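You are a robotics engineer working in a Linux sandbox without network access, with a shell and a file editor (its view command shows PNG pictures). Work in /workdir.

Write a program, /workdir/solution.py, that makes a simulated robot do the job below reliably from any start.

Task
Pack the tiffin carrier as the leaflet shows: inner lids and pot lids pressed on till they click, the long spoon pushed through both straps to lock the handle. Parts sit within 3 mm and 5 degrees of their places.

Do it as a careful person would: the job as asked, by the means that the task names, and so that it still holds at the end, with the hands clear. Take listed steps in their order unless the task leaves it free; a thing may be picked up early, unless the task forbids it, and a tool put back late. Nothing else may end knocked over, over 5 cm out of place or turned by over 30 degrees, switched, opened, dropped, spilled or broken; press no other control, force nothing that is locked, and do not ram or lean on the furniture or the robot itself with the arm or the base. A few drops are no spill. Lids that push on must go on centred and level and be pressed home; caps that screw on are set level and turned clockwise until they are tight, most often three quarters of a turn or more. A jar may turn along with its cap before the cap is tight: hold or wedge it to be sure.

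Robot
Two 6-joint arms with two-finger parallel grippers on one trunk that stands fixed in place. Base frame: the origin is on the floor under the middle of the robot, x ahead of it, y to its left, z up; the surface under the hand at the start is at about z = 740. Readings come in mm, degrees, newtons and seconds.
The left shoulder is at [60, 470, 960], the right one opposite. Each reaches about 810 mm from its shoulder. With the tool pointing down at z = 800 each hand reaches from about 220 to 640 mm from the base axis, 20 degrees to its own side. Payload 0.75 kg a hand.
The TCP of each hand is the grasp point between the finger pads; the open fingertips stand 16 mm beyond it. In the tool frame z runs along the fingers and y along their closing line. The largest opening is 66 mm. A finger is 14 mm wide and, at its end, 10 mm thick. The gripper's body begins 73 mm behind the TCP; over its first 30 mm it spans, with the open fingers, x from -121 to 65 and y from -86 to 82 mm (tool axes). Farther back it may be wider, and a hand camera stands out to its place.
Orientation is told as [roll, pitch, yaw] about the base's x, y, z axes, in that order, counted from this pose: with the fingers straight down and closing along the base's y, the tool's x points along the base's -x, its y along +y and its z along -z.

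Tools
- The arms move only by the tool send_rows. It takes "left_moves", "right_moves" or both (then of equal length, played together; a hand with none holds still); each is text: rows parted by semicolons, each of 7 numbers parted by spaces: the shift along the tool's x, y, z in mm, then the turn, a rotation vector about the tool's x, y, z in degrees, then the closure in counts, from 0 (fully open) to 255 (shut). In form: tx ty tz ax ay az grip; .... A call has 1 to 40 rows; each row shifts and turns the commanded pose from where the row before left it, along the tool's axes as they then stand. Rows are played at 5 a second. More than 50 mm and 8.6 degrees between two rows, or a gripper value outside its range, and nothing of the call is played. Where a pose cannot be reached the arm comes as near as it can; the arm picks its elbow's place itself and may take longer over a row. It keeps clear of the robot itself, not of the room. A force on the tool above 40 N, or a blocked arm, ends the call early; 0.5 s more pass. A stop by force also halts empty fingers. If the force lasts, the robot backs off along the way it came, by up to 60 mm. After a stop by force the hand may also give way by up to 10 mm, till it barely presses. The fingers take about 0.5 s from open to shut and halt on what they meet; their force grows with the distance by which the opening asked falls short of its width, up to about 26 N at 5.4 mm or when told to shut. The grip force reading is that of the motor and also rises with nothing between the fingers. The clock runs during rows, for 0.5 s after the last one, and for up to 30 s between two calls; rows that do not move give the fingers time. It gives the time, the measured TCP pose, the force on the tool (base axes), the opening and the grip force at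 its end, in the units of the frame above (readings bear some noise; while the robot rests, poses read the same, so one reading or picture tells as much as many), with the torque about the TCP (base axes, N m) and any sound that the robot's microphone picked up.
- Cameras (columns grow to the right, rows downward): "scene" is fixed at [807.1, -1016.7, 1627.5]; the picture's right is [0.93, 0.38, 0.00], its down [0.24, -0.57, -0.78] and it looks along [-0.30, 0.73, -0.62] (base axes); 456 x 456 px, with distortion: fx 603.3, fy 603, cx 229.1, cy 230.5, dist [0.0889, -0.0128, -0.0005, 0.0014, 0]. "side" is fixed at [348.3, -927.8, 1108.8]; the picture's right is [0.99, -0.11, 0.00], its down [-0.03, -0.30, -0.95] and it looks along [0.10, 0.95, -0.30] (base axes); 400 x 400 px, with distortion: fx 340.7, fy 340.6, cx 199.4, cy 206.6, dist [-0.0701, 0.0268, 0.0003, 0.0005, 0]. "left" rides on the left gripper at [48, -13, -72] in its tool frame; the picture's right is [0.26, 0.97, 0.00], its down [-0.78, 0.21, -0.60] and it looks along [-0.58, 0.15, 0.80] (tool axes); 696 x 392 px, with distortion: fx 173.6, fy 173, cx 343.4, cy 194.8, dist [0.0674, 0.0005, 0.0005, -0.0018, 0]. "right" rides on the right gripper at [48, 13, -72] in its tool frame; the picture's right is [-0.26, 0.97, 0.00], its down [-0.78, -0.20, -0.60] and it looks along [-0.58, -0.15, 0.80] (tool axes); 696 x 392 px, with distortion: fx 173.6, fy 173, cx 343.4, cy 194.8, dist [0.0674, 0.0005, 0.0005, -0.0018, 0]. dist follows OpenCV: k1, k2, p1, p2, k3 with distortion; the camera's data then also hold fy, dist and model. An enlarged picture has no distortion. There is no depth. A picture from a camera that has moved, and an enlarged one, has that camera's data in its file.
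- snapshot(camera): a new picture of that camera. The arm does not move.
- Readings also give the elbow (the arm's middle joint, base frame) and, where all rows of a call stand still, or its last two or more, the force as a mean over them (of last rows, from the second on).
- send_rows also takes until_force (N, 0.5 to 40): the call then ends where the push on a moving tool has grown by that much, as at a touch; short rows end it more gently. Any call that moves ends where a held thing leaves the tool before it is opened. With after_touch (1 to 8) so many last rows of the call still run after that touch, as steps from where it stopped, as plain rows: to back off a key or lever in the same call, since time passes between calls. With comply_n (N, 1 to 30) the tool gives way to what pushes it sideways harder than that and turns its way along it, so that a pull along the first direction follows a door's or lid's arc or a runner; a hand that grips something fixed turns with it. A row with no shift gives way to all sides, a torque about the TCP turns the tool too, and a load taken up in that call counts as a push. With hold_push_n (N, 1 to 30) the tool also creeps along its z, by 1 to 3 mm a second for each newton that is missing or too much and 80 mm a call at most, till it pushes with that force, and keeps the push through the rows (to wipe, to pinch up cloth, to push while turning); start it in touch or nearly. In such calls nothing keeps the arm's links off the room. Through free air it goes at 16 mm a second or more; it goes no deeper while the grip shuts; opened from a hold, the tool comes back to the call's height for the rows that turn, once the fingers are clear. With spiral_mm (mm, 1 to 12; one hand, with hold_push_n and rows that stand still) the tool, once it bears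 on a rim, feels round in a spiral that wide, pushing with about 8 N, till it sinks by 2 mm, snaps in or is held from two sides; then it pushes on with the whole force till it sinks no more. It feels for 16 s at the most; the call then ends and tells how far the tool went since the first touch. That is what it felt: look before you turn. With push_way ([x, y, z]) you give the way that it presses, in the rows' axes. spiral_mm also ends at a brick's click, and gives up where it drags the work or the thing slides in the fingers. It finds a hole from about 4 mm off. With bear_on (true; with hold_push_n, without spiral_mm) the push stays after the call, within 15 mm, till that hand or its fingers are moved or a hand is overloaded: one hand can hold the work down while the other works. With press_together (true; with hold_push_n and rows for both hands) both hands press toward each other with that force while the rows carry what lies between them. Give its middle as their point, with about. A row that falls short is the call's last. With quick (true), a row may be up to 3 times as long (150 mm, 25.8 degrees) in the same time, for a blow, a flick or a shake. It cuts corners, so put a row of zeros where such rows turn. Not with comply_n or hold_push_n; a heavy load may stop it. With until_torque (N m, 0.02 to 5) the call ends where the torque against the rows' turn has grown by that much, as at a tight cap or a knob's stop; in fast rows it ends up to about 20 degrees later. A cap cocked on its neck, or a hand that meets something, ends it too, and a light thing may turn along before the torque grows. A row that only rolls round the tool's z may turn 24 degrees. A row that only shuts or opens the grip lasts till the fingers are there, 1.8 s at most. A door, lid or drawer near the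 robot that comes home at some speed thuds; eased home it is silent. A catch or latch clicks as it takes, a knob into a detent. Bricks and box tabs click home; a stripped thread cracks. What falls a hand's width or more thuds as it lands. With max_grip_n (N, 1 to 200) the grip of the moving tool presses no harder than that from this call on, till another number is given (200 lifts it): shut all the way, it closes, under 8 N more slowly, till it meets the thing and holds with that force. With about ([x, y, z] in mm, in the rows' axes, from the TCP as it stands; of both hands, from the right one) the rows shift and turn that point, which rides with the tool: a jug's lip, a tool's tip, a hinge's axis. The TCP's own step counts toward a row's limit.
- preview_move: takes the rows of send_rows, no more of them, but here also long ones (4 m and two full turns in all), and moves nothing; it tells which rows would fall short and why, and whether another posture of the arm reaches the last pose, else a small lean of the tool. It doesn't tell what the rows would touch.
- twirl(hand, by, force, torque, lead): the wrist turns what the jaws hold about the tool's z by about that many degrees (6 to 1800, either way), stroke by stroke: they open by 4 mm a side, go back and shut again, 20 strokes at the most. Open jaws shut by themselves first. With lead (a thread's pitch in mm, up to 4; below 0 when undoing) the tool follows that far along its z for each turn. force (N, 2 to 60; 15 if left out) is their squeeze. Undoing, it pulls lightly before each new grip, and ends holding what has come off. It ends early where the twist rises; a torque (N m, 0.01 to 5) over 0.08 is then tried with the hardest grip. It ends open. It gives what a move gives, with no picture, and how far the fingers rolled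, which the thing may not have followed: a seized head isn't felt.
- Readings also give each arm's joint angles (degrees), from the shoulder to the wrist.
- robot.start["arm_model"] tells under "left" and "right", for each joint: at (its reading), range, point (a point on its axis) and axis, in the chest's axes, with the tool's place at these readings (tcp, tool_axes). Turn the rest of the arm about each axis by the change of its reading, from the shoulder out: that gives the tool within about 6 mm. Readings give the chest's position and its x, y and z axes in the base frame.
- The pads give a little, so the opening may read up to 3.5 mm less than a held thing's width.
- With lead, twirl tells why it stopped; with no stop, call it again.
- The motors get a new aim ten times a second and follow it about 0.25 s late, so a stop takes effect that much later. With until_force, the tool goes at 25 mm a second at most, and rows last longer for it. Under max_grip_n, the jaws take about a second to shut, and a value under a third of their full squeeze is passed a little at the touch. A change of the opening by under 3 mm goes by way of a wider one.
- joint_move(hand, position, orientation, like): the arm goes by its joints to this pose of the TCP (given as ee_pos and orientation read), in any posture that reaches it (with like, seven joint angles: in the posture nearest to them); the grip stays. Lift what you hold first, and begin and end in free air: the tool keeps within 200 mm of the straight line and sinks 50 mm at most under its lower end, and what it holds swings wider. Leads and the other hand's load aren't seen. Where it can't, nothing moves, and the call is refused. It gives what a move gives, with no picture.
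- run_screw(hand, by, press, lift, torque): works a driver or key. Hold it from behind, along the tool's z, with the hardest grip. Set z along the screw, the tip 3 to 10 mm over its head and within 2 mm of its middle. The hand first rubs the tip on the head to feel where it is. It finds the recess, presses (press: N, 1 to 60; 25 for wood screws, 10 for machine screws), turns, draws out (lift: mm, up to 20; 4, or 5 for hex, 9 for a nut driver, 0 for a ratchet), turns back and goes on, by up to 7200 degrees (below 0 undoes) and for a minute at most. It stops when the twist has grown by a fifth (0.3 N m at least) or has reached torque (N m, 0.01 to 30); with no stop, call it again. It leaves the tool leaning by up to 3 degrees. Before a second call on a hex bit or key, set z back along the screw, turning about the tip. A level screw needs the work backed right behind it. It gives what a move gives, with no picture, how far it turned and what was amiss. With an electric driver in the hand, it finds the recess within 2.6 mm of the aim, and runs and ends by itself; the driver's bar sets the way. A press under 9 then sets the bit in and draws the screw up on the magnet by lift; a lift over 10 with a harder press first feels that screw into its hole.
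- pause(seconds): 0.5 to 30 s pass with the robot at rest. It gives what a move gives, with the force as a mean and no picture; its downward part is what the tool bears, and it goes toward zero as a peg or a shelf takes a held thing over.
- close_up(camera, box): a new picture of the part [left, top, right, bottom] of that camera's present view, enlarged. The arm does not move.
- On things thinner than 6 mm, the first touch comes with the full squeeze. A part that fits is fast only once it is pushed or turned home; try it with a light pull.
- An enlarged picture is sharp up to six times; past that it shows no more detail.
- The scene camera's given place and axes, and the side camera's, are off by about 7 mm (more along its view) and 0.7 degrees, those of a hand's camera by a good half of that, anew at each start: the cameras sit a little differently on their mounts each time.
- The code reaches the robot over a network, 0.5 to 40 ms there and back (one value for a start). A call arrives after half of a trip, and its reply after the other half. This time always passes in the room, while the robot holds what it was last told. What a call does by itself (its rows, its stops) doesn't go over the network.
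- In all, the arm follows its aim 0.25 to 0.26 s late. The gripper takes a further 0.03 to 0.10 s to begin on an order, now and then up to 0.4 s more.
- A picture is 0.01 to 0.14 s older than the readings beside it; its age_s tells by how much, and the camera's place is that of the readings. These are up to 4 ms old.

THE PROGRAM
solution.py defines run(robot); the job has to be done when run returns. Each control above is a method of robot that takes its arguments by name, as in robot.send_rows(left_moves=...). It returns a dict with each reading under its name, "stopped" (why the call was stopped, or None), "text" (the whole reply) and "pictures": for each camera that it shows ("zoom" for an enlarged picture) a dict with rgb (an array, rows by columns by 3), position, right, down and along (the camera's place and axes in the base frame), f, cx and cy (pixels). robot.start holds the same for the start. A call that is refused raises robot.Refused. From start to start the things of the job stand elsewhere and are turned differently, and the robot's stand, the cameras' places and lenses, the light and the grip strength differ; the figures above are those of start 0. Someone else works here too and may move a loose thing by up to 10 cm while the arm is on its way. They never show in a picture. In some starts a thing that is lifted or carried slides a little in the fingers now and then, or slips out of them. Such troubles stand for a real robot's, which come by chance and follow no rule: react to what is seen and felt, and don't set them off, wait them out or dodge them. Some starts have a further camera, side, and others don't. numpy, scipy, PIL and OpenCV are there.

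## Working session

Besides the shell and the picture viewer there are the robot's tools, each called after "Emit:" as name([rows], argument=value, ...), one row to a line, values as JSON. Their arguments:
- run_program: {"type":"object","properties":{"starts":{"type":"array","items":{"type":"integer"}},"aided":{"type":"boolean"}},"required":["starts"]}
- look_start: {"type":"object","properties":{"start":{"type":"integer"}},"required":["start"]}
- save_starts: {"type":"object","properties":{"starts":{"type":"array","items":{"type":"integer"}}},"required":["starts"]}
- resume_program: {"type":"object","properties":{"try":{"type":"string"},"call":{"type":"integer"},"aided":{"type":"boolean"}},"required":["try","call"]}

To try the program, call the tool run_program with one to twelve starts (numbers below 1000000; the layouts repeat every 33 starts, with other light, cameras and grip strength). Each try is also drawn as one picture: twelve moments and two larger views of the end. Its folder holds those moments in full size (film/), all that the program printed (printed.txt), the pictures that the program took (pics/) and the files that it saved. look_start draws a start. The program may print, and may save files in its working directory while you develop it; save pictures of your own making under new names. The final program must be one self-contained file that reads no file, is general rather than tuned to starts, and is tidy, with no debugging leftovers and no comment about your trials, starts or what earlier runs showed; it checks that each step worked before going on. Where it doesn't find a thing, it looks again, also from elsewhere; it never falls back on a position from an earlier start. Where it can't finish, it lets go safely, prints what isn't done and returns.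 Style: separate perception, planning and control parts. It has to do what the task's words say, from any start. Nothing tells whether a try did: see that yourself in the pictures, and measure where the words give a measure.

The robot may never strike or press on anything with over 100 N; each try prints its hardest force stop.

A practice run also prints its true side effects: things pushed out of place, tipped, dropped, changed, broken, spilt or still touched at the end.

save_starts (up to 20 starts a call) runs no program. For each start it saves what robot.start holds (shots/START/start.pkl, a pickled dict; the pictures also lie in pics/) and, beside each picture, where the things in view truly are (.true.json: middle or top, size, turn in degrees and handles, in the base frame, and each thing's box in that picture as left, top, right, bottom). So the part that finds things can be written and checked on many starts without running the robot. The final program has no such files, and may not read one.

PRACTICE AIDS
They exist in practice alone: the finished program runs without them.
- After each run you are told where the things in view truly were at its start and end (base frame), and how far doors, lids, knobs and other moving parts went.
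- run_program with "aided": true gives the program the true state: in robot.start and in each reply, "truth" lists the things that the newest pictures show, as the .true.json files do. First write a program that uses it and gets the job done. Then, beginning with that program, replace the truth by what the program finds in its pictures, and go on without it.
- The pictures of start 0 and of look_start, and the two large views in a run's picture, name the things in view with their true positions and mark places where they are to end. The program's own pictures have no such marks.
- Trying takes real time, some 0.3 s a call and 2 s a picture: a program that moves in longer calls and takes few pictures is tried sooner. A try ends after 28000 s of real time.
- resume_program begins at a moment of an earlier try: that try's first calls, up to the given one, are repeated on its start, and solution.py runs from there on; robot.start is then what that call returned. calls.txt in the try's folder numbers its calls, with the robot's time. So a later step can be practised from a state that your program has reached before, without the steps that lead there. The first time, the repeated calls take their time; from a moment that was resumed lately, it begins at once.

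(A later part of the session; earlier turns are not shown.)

View /workdir/runs/035_start330/film.png

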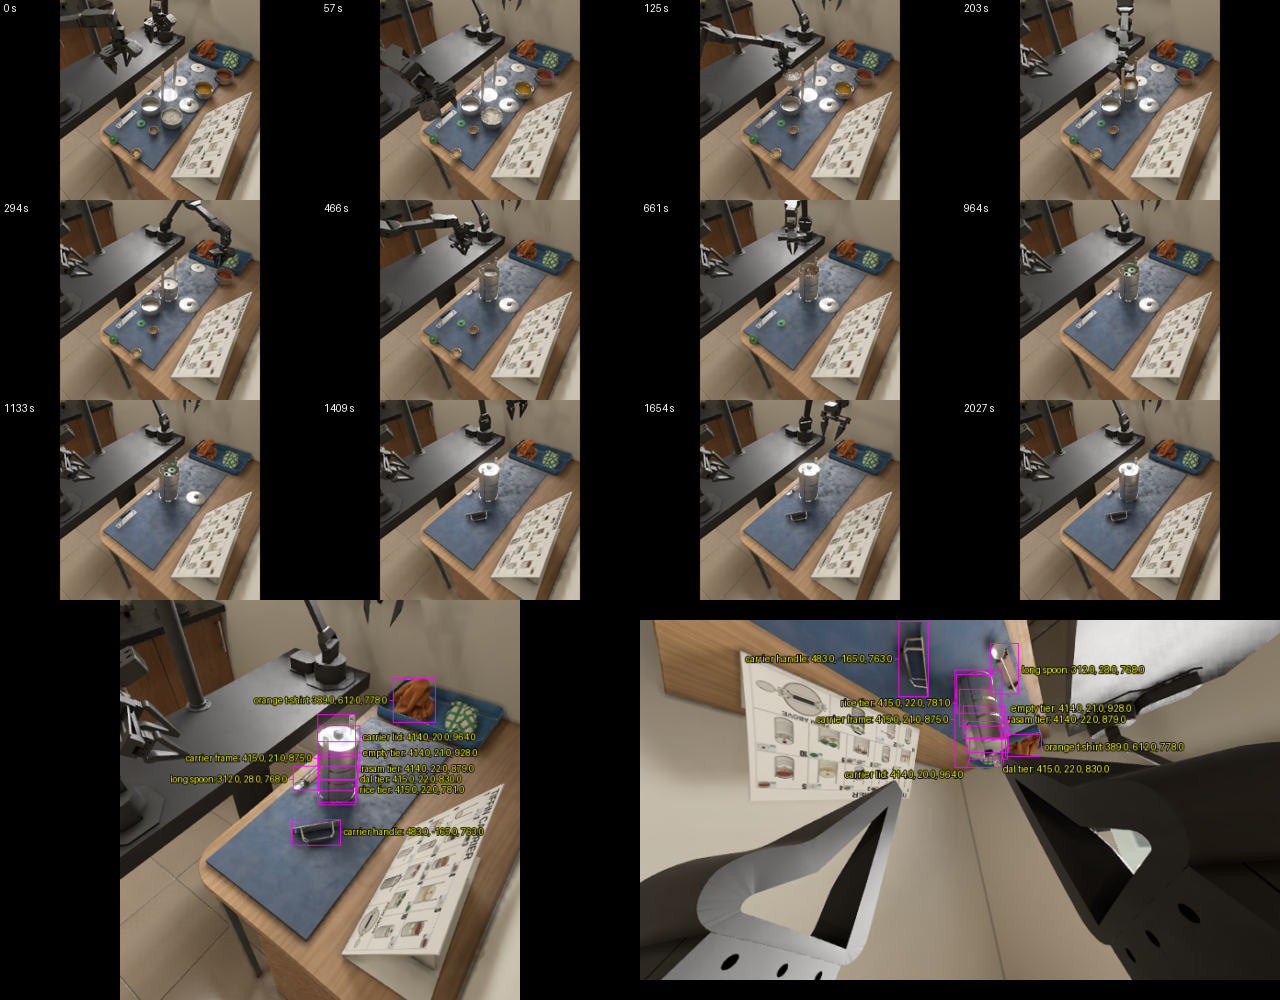

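```bash
cd /workdir; cat src/c_perception.py; cat dev/show.py
```

```text
# ======================================================================================
# Perception: models' edges fitted to the hand cameras' pictures
# ======================================================================================

def camera_pose(picture):
    u, _, v = np.linalg.svd(np.transpose([picture["right"], picture["down"], picture["along"]]))
    return pose(u @ v, picture["position"])


class Unknown:
    """Some numbers to be fitted: their present values and how far off zero they may be."""

    def __init__(self, spread):
        self.spread = np.array(spread, float)
        self.error = np.zeros(len(spread))


class ArmModel(Unknown):
    """Where a hand and its camera truly are, given the motors' readings.

    The errors are those of the joints' zeros, of the arm's foot and of the camera's mount.
    The tool is reckoned between the fingertips, which lie a little beside the wrist's axis.
    """
    BESIDE = shift(3.3, 0.7)

    def __init__(self, side, told_mount):
        super().__init__(np.r_[rad([0.7, 0.7, 0.7, 3, 3, 3]), [5, 5, 5], [4, 4, 4], rad([0.5, 0.5, 0.5])])
        self.side, self.told_mount = side, told_mount

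    def tool(self, q):
        return shift(*self.error[6:9]) @ forward(self.side, q + self.error[:6]) @ self.BESIDE

    def joints(self, T):
        return inverse(self.side, within_reach(self.side, shift(*-self.error[6:9]) @ T @ inv(self.BESIDE))) - self.error[:6]

    def mount(self):
        return shift(*self.error[9:12]) @ inv(self.BESIDE) @ self.told_mount @ twist(np.r_[0, 0, 0, self.error[12:]])

    def joints_in(self, picture):
        return inverse(self.side, camera_pose(picture) @ inv(self.told_mount))


class View:
    """An undistorted picture from a hand's camera."""

    def __init__(self, picture, model, opening):
        self.model, self.opening, self.hand = model, opening, finger_hulls(round(opening))
        self.q = model.joints_in(picture)
        self.read(picture)

    def read(self, picture):
        self.f, self.middle = picture["f"], np.array([picture["cx"], picture["cy"]])
        lab = cv2.cvtColor(np.asarray(picture["rgb"], np.float32) / 255, cv2.COLOR_RGB2Lab)
        self.lab = cv2.GaussianBlur(lab, (0, 0), 0.6)
        self.size = np.array(lab.shape[1::-1])

    def tool(self):
        return self.model.tool(self.q)

    def mount(self):
        return self.model.mount()

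    def camera(self):
        return self.tool() @ self.mount()

    def limbs(self):
        """The corners of the convex parts of the arm that took the picture."""
        tool_pose, side = self.tool(), self.model.side
        knuckles = np.array([wrist_of(tool_pose), elbow_of(side, self.q), SHOULDER[side]])[:, None] + box(*[[-35, 35]] * 3)
        return [*(apply(tool_pose, hull.corners) for hull in (*self.hand, *body_hulls(side))),
                *(np.r_[a, b] for a, b in zip(knuckles[:-1], knuckles[1:]))]

    def pixels(self, points):
        """Pixels of points given in the camera's axes."""
        return points[..., :2] / np.maximum(points[..., 2:], 1) * self.f + self.middle

    def colours(self, pixels):
        return cv2.remap(self.lab, pixels.astype(np.float32), None, cv2.INTER_LINEAR, borderMode=cv2.BORDER_REPLICATE)

    def free(self):
        """A mask of the picture without the fingers."""
        mask = np.ones(self.lab.shape[:2], np.uint8)
        for hull in self.hand:
            corners = apply(inv(self.mount()), hull.corners)
            points = np.linspace(corners[:, None], corners[None], 8).reshape(-1, 3)
            cv2.fillConvexPoly(mask, cv2.convexHull(self.pixels(points[points[:, 2] > 5]).astype(np.int32)), 0)
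        return mask

    def shows(self, points, others=(), own=()):
        """Which points (camera's axes) are in the picture, and not behind the hand or a (shape, pose) body."""
        pixels = self.pixels(points)
        shown = (points[:, 2] > 15) & ((pixels > 3) & (pixels < self.size - 4)).all(1)
        blockers = [(shape.hulls, inv(T), 1.2, 6) for shape, T in others] + [(shape.hulls, inv(T), -0.8, 6) for shape, T in own]
        for hulls, from_camera, swell, short in [(self.hand, self.mount(), 1.0, 0), *blockers]:
            for hull in hulls:
                shown[shown] = ~hull.hides(from_camera[:3, 3], apply(from_camera, points[shown]), swell, short)
        return shown


class Watch(View):
    """A picture from afar of the hand that took the first of some views; their arms hide things in it.

    Its model is how far off its camera is for that hand.
    """

    def __init__(self, picture, camera, views, doubt=1.0):
        self.model = Unknown(doubt * np.r_[5, 5, 8, rad([0.3, 0.3, 0.3])])
        self.working = views[0].tool()
        self.told_mount = inv(self.working) @ camera
        limbs = [Hull(apply(inv(self.working), corners)) for view in views for corners in view.limbs()]
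        self.hand = [limb for limb in limbs if limb.distance(self.told_mount[:3, 3]) > 12]
        self.read(picture)

    def tool(self):
        return self.working

    def mount(self):
        return self.told_mount @ twist(self.model.error)

    def move(self, change):
        """Moves the camera along with what it was fitted to."""
        self.told_mount = inv(self.working) @ change @ self.working @ self.told_mount


class Target(Unknown):
    """A rigid group of (shape, pose) parts. With a parent, it rides on that target and starts in its axes."""

    def __init__(self, parts, start, spread, pivot=(0, 0, 0), parent=None):
        super().__init__(np.r_[spread[:3], rad(spread[3:])])
        self.parts, self.start, self.parent = parts, start, parent
        self.to_pivot, self.from_pivot = shift(*pivot), shift(*np.negative(pivot))
        self.seen = self.agreement = 0.0

    def pose(self):
        own = self.start @ self.to_pivot @ twist(self.error) @ self.from_pivot
        return self.parent.pose() @ own if self.parent else own

    def in_camera(self, view):
        return inv(view.camera()) @ self.pose()

    def bodies(self, view):
        T = self.in_camera(view)
        return [(shape, T @ part) for shape, part in self.parts]

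    def edges(self, view, others):
        """The edges that show past other bodies: points, tangents and outward ways in the camera's axes, and looks.

        Where an edge lies against another body it is left out.
        """
        own = self.bodies(view)
        parts = [silhouette(shape.edges, T) for shape, T in own]
        rows, owners = np.concatenate(parts), np.repeat(np.arange(len(own)), [len(part) for part in parts])
        shown = view.shows(rows[:, :3], others, own)
        for k, (shape, T) in enumerate([*own, *others]):
            for hull in shape.hulls:
                shown[shown] = (owners[shown] == k) | (np.abs(hull.distance(apply(inv(T), rows[shown, :3]))) > 2.0)
        return rows[shown]

    @property
    def support(self):
        return self.seen * self.agreement

    @property
    def found(self):
        return self.seen >= 20 and self.agreement > 0.6

    @property
    def absent(self):
        return self.seen >= 40 and self.agreement < 0.45


class Fingers(Target):
    """The fingertips, whose place in the picture tells how the camera sits on the hand."""

    def __init__(self):
        super().__init__([], np.eye(4), np.zeros(6))

    def in_camera(self, view):
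        return inv(view.mount())

    def edges(self, view, others):
        return silhouette(finger_edges(view.opening), self.in_camera(view))


def silhouette(edges, T):
    """Of a shape's edges, those that part a face seen from a face turned away, as the camera has them."""
    eye = inv(T)[:3, 3] - edges[:, :3]
    edges = edges[(edges[:, 3:6] * eye).sum(1) * (edges[:, 6:9] * eye).sum(1) < 0]
    one, other = edges[:, 3:6] @ T[:3, :3].T, edges[:, 6:9] @ T[:3, :3].T
    return np.c_[apply(T, edges[:, :3]), unit(np.cross(one, other)), unit(one + other), edges[:, 9]]


FINEST_MM, FINEST_PIXELS = 0.3, 0.5
OUTWARD_CHANGE = {DARK: [1, 0, 0], GREEN: [0, 1, 0], BLUE: [0, 0, 1]}


def edge_strengths(profiles, looks):
    """How much each place on the colour profiles looks like the edge that is sought there."""
    change = profiles[:, 8:-4] - profiles[:, 4:-8]
    strength = norm(change, axis=2)
    for look, way in OUTWARD_CHANGE.items():
        strength[looks == look] = change[looks == look] @ way
    light = cv2.blur(profiles[..., 0], (3, 1))
    sides = light[:, :-12], light[:, 12:]
    bright = light[:, 6:-6] - 0.7 * np.maximum(*sides) - 0.3 * np.minimum(*sides)
    strength[looks == BEAD] = 1.5 * bright[looks == BEAD]
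    return strength


class Match:
    """Where a target's edges may truly lie in a view, and how the unknowns would move them.

    Distances count in steps across the edge, each the finest that the picture and the models allow.
    """

    def __init__(self, view, target, others, unknowns, reach=None):
        edges = target.edges(view, others)
        across = np.cross(edges[:, 3:6], unit(edges[:, :3]))
        edges = edges[norm(across, axis=1) > 0.12]
        points, pixels = edges[:, :3], view.pixels(edges[:, :3])
        along = unit(view.pixels(points + 0.1 * edges[:, 3:6]) - pixels)
        normal = along[:, ::-1] * [-1, 1]
        normal *= np.sign((normal * (view.pixels(points + 0.1 * edges[:, 6:9]) - pixels)).sum(1, keepdims=True))
        gradient = np.c_[normal, -(normal * points[:, :2]).sum(1) / points[:, 2]] * view.f / points[:, 2:]
        step = np.maximum(FINEST_PIXELS, FINEST_MM * norm(gradient, axis=1))[:, None]
        self.rates = self.differentiate(view, target, unknowns, points, gradient / step)
        self.target, self.view, self.pixels, self.count = target, view, pixels, len(points)
        if reach is None:
            spread = np.concatenate([unknown.spread for unknown in unknowns])
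            reach = min(2.5 * norm(self.rates * spread, axis=1).max(initial=0) + 4, 90)
        offsets = np.arange(-int(reach) - 7, int(reach) + 8)
        self.offsets, self.strengths = np.zeros((2, self.count, 6))
        if self.count:
            lines = pixels[:, None] + offsets[:, None] * (step * normal)[:, None]
            profiles = sum(view.colours(lines + k * (step * along)[:, None]) for k in (-2.5, 0, 2.5)) / 3
            self.pick_peaks(edge_strengths(profiles, edges[:, 9]), offsets[7:-7])

    @staticmethod
    def differentiate(view, target, unknowns, points, gradient):
        back = inv(target.in_camera(view))
        columns = []
        for unknown in unknowns:
            for k, spread in enumerate(unknown.spread):
                if unknown in (target, target.parent, view.model):
                    unknown.error[k] += 1e-5
                    moved = apply(target.in_camera(view) @ back, points)
                    unknown.error[k] -= 1e-5
                    columns.append(((moved - points) * gradient).sum(1) / 1e-5)
                else:
                    columns.append(np.zeros(len(points)))
        return np.transpose(columns)

    def pick_peaks(self, strength, offsets):
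        before, here, after = strength[:, :-2], strength[:, 1:-1], strength[:, 2:]
        peaks = np.where((here > before) & (here >= after), np.maximum(here - 1.5, 0), 0)
        exact = offsets + 0.5 * (after - before) / np.maximum(2 * here - before - after, 1e-3)
        best = np.argsort(-peaks, axis=1)[:, :6]
        peaks = np.take_along_axis(peaks, best, 1)
        self.offsets, self.strengths = np.take_along_axis(exact, best, 1) * (peaks > 0), peaks / (peaks + 5)


def stack(matches):
    return [np.concatenate([getattr(m, name) for m in matches]) for name in ("rates", "offsets", "strengths")]


def scatter_search(rates, offsets, strengths, spread):
    """The change of the unknowns that lays most edges on peaks, by ever finer random trials."""
    random = np.random.default_rng(0)
    keep = random.permutation(len(rates))[:160]
    rates, offsets, strengths = (a[keep].astype(np.float32) for a in (rates * spread, offsets, strengths))
    stiffness = rates.T.astype(float) @ rates / len(rates)
    trials = 1.2 * random.normal(size=(1500, len(spread)))
    for width in np.geomspace(max(np.sqrt(np.trace(stiffness)) / 4, 1.5), 1.2, 4):
        misses = (trials.astype(np.float32) @ rates.T)[..., None] - offsets
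        score = (strengths / (1 + (misses / width)**2)).max(2).mean(1) - 0.004 * (trials**2).sum(1)
        best = trials[np.argsort(-score)[:25]]
        jitter = np.linalg.cholesky(inv(8 * stiffness / width**2 + 3 * np.eye(len(spread))))
        trials = np.r_[best, np.repeat(best, 16, axis=0) + random.normal(size=(400, len(spread))) @ jitter.T]
    return best[0] * spread


def pull_to_peaks(rates, offsets, strengths, spread, error, widths):
    """The change of the unknowns that draws the edges onto the peaks near them, and its covariance."""
    rates, change = rates * spread, np.zeros(len(spread))
    for width in widths:
        misses = offsets - (rates @ change)[:, None]
        pulls = strengths**2 * np.exp(-0.5 * (misses / width)**2)
        pulls /= (pulls.sum(1, keepdims=True) + 0.08) * max(width, 3.0)**2
        stiffness = rates.T @ (rates * pulls.sum(1)[:, None]) + np.eye(len(spread))
        change += np.linalg.solve(stiffness, rates.T @ (pulls * misses).sum(1) - change - error / (spread + 1e-9))
    return change * spread, inv(stiffness) * np.outer(spread, spread)


def fit(views, targets, others=(), unknowns=None, widths=(3, 2, 1.5), search=True):
    """Fits the targets (or other unknowns) to the views; `others` are targets that only hide things.

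    Each target is told how many edge points were `seen` and what share of them found `agreement`.
    """
    unknowns = unknowns or targets

    def match(chosen, free, reach):
        matches = []
        for view in views:
            bodies = [(owner, body) for owner in [*targets, *others] for body in owner.bodies(view)]
            matches += [Match(view, target, [body for owner, body in bodies if owner is not target], free, reach)
                        for target in chosen]
        return matches

    for unknown in unknowns if search else ():
        rates, offsets, strengths = stack(match([unknown] if unknown in targets else targets, [unknown], None))
        if len(rates) > 8:
            unknown.error += scatter_search(rates, offsets, strengths, unknown.spread)
    for width in widths:
        matches = match(targets, unknowns, 2.5 * width + 3)
        spread, error = (np.concatenate([getattr(u, name) for u in unknowns]) for name in ("spread", "error"))
        change, covariance = pull_to_peaks(*stack(matches), spread, error, [width] * 6)
        ends = np.cumsum([len(unknown.spread) for unknown in unknowns])[:-1]
        for unknown, part, doubt in zip(unknowns, np.split(change, ends), np.split(np.sqrt(np.diag(covariance)), ends)):
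            unknown.error, unknown.doubt = unknown.error + part, doubt
    for target in targets:
        rates, offsets, strengths = stack([m for m in matches if m.target is target])
        near = np.abs(offsets - (rates @ change)[:, None]) < 2.0
        target.seen, target.agreement = len(rates), (near & (strengths > 0.25)).any(1).sum() / max(len(rates), 1)
    return matches
# show.py run n[:k:view] ... : replay the k-th follow at call n and draw that view; 'n' alone draws the all-round fit at call n
exec(open('/workdir/dev/rep.py').read())
r=Run(sys.argv[1]); ims=[]
for a in sys.argv[2:]:
    if ':' not in a:
        e=[e for m,e in r.round if m==int(a)][0]; views=r.views(e['views']); t=table_of(e); th=t.things[e['thing']]
        s=all_round(t,views[:2],views[2:],th,e['spread'],e['pivot'],e['step']); print(a,th.name,s.seen,'%.2f'%s.agreement,(inv(t.frame.pose)@th.pose)[:3,3]); ims+=drawn(views,t,lambda x:x.packed or x is th)[1:]; continue
    n,k,vi=(list(map(int,a.split(':')))+[-1])[:3]; e=[e for m,e in r.follow if m==n][k]
    views,parts,others=r.case(e); t=follow(views,parts,e['start'],e['spread'],others,e['pivot']); m=shown(views,t,others)
    print(a,[k for k,_ in e['parts']],t.seen,'%.2f'%t.agreement,t.error[:3],deg(t.error[3:]),'doubt',t.doubt[:3],deg(t.doubt[3:])); ims.append(draw(views[vi],m))
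sheet(ims,3 if ":" not in a else 2,scale=.8 if ":" not in a else 1)
```

```bash
cd /workdir; for s in 333 336 340 346 347 348 350 354 355; do echo == $s; awk '/pick spoon/{f=1} f' runs/035_start$s/log.txt | grep -B1 "inspect" | grep -v "^--" | cut -c1-150; done; python3 dev/show.py 035_start338 949
```

```text
== 333
[958 1218]      glide (0.7 0.8 1.0)
[965 1222]    inspect False stack  | (-1.2 -2.8 1.2) 7.8  W1 WFAIL4 578/67 287/66 =310/63
[965 1222] == pick spoon right rating 32 tilt 15 heading 93>90 again
[973 1231]    inspect True stack  | (-0.4 0.0 1.4) 12.7  465/72 W2 WFAIL3 688/73 281/70 =281/66
[973 1231] == pick spoon right rating 32 tilt 15 heading 90>90 again
[982 1242]    inspect True stack  | (-1.2 0.4 -3.2) 12.4  428/67 W2 WFAIL5 666/72 177/66 =174/67
== 336
[1025 1267]      glide (-0.4 0.5 0.8)
[1032 1271]    inspect True stack  | (-0.9 2.3 -0.2) 11.2  W3 W3 574/78 361/70 =367/70
[1032 1271] == pick spoon right rating 29 tilt 30 heading 93>95 again
[1040 1280]    inspect False stack  | (-1.1 2.9 -0.5) 11.3  421/74 W2 W4 620/80 319/66 =330/70
[1048 1291]      glide (2.2 -2.4 0.5)
[1055 1295]    inspect False stack  | (1.6 3.3 0.1) 11.3  W2 W2 661/78 377/69 =372/71
[1055 1295] == pick spoon right rating 28 tilt 30 heading 91>92 again
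[1063 1305]    inspect False stack  | (2.2 0.4 -0.4) 11.9  442/78 W3 W5 625/77 352/66 =349/69
[1071 1316]      glide (0.0 -0.7 0.4)
[1078 1320]    inspect False stack  | (-1.5 1.8 0.8) 11.1  W2 W3 656/78 369/71 =368/73
[1078 1320] == pick spoon right rating 28 tilt 40 heading 91>92 again
[1086 1331]    inspect False stack  | (-1.8 2.9 -0.2) 11.3  415/78 W2 W4 562/74 283/72 =281/77
[1094 1342]      glide (0.6 -0.3 1.0)
[1101 1345]    inspect True stack  | (0.1 0.3 0.0) 0.2  W2 W2 615/78 FAIL282/55 =FAIL274/56
== 340
[778 931]      glide (1.3 0.8 1.5)
[785 935]    inspect False stack  | (-1.7 1.5 0.9) 1.7  W2 W4 626/73 289/65 =289/67
[785 935] == pick spoon right rating 32 tilt 15 heading 90>90 again
[793 945]    inspect False stack  | (-1.4 0.8 1.2) 3.2  496/80 W3 W5 697/75 316/65 =318/66
[801 955]      glide (-0.1 -0.3 0.1)
[808 959]    inspect True stack  | (0.1 -0.0 1.2) 10.3  W2 WFAIL3 643/72 250/63 =249/69
[808 959] == pick spoon right rating 32 tilt 15 heading 90>90 again
[816 968]    inspect False stack  | (-2.5 0.4 0.5) 11.3  503/76 W3 W3 701/78 320/69 =326/68
[824 979]      glide (-0.6 0.2 -0.1)
[831 983]    inspect True stack  | (0.5 3.5 0.4) 9.2  W3 WFAIL4 710/63 249/64 =248/64
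== 346
[1059 1251]      glide (-0.6 -0.1 0.2)
[1066 1255]    inspect False stack  | (-2.0 -0.3 -3.0) 9.0  W3 W4 589/75 314/69 =292/64
[1066 1255] == pick spoon right rating 32 tilt 15 heading 90>90 again
[1074 1265]    inspect False stack  | (-2.1 -0.1 -2.9) 10.5  488/74 W2 W3 666/70 298/81 =287/81
[1082 1276]      glide (0.2 -0.5 0.8)
[1089 1280]    inspect False stack  | (2.2 0.4 -0.6) 10.7  W2 W4 606/67 FAIL305/59 =308/66
[1089 1280] == pick spoon right rating 32 tilt 22 heading 89>90 again
[1097 1290]    inspect False stack  | (1.6 -0.5 -2.3) 11.8  459/70 W1 W3 658/70 325/79 =334/78
[1105 1300]      glide (0.6 -0.8 0.9)
[1112 1304]    inspect True stack  | (1.2 0.7 -0.5) 10.4  W3 W4 649/63 311/67 =312/71
[1112 1304] == pick spoon right rating 32 tilt 15 heading 89>90 again
[1120 1316]    inspect True stack  | (-0.8 -0.0 -3.2) 11.0  472/71 W2 W5 671/70 265/82 =261/79
== 347
[968 1440]      glide (0.6 2.2 2.3)
[975 1444]    inspect False stack  | (-3.1 3.9 -1.6) 12.2  W4 W2 595/76 301/73 =285/76
[975 1444] == pick spoon right rating 31 tilt 22 heading 91>93 again
[983 1455]    inspect False stack  | (-2.9 0.9 -1.8) 11.3  416/78 W4 W4 661/78 217/70 =205/76
[991 1466]      glide (-1.0 0.1 -0.1)
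[998 1469]    inspect False stack  | (-2.2 -1.6 -1.2) 7.2  W4 WFAIL3 707/75 245/70 =246/70
[998 1469] == pick spoon right rating 31 tilt 30 heading 94>93 again
[1006 1479]    inspect True stack  | (-0.1 -0.9 -1.6) 11.5  459/73 W3 W9 628/73 225/73 =203/78
[1006 1479] == pick spoon right rating 31 tilt 30 heading 94>93 again
[1015 1490]    inspect True stack  | (-0.6 0.3 -0.3) 11.8  449/78 W3 W11 620/76 291/70 =281/72
== 348
[851 1087]      glide (-1.1 0.8 -0.1)
[858 1090]    inspect True stack  | (0.8 0.5 0.3) 10.5  W4 W1 561/82 314/63 =320/66
[858 1090] == pick spoon right rating 32 tilt 1 heading 88>89 again
[866 1101]    inspect True stack  | (-0.6 -0.9 -1.2) 9.4  452/82 W5 WFAIL2 586/82 263/74 =266/74
== 350
[900 1127]      glide (1.2 -0.5 -1.0)
[907 1132]    inspect True stack  | (-0.7 1.5 -2.9) 8.4  W4 W2 642/76 294/70 =252/76
[907 1132] == pick spoon right rating 32 tilt 15 heading 89>89 again
[915 1142]    inspect True stack  | (-0.6 1.5 -2.7) 11.0  428/72 W3 W2 671/70 222/70 =214/70
== 354
[1044 1350]      glide (0.2 1.2 -0.4)
[1051 1354]    inspect False stack  | (-2.3 2.8 -0.2) 2.1  W3 W4 634/75 380/67 =384/64
[1051 1354] == pick spoon right rating 32 tilt 15 heading 89>90 again
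[1059 1364]    inspect False stack  | (-1.6 3.1 0.2) 3.4  447/81 W4 W5 678/74 383/67 =383/67
[1067 1374]      glide (2.1 -2.6 1.0)
[1074 1378]    inspect False stack  | (1.2 1.6 -1.2) 2.5  W3 W2 692/71 372/71 =370/71
[1074 1378] == pick spoon right rating 31 tilt 22 heading 90>90 again
[1082 1389]    inspect False stack  | (1.3 1.7 -1.3) 2.7  455/67 W1 W2 643/76 374/64 =375/62
[1090 1398]      glide (0.1 0.3 0.8)
[1097 1402]    inspect True stack  | (-0.8 1.2 -1.0) 9.7  W3 W1 685/72 377/70 =377/72
[1097 1402] == pick spoon right rating 32 tilt 15 heading 90>90 again
[1105 1414]    inspect True stack  | (-0.3 -0.0 -2.3) 10.8  462/82 W4 W4 682/75 288/73 =287/76
== 355
[812 1095]      glide (0.4 1.7 1.1)
[819 1099]    inspect False stack  | (-1.4 0.8 1.6) 12.0  W1 W2 656/75 308/62 =307/63
[819 1099] == pick spoon right rating 32 tilt 15 heading 90>90 again
[827 1109]    inspect False stack  | (-4.5 1.6 -2.2) 11.3  474/79 W2 WFAIL1 691/80 224/83 =226/83
[835 1118]      glide (-0.7 -0.7 -0.2)
[842 1121]    inspect False stack  | (3.0 0.6 -0.0) 11.8  W2 W2 649/78 317/66 =315/66
[842 1121] == pick spoon right rating 32 tilt 22 heading 89>90 again
[850 1132]    inspect False stack  | (2.7 -0.8 2.0) 14.0  463/80 W2 WFAIL1 680/80 279/70 =277/71
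[858 1140]      glide (0.5 0.9 0.3)
[865 1144]    inspect False stack  | (-1.9 0.5 1.2) 11.6  W2 W2 652/74 306/71 =309/70
[865 1144] == pick spoon right rating 31 tilt 30 heading 89>90 again
[873 1155]    inspect False stack  | (-2.0 -0.7 2.2) 12.9  462/76 W1 WFAIL2 622/78 260/74 =261/70
[881 1164]      glide (-0.0 -0.0 0.6)
[888 1168]    inspect True stack  | (-0.5 0.1 1.3) 11.5  W1 W2 693/73 312/68 =314/69
[888 1168] == pick spoon right rating 32 tilt 15 heading 89>90 again
[896 1178]    inspect False stack  | (-3.9 0.6 -2.3) 11.5  465/84 W2 WFAIL1 689/82 239/80 =238/80
[904 1187]      glide (0.1 -1.2 0.3)
[911 1191]    inspect False stack  | (3.4 0.7 -0.0) 11.9  W2 W2 648/73 323/69 =323/69
[911 1191] == pick spoon right rating 32 tilt 22 heading 89>90 again
[919 1201]    inspect False stack  | (3.0 -1.0 1.9) 13.1  466/79 W2 WFAIL1 663/81 280/71 =280/71
[927 1210]      glide (-0.8 -0.6 0.7)
[934 1214]    inspect True stack  | (1.1 -0.1 1.2) 11.9  W1 W3 667/73 312/67 =314/66
949 spoon 216 0.67 [ 20.9   0.4 231.6]
```

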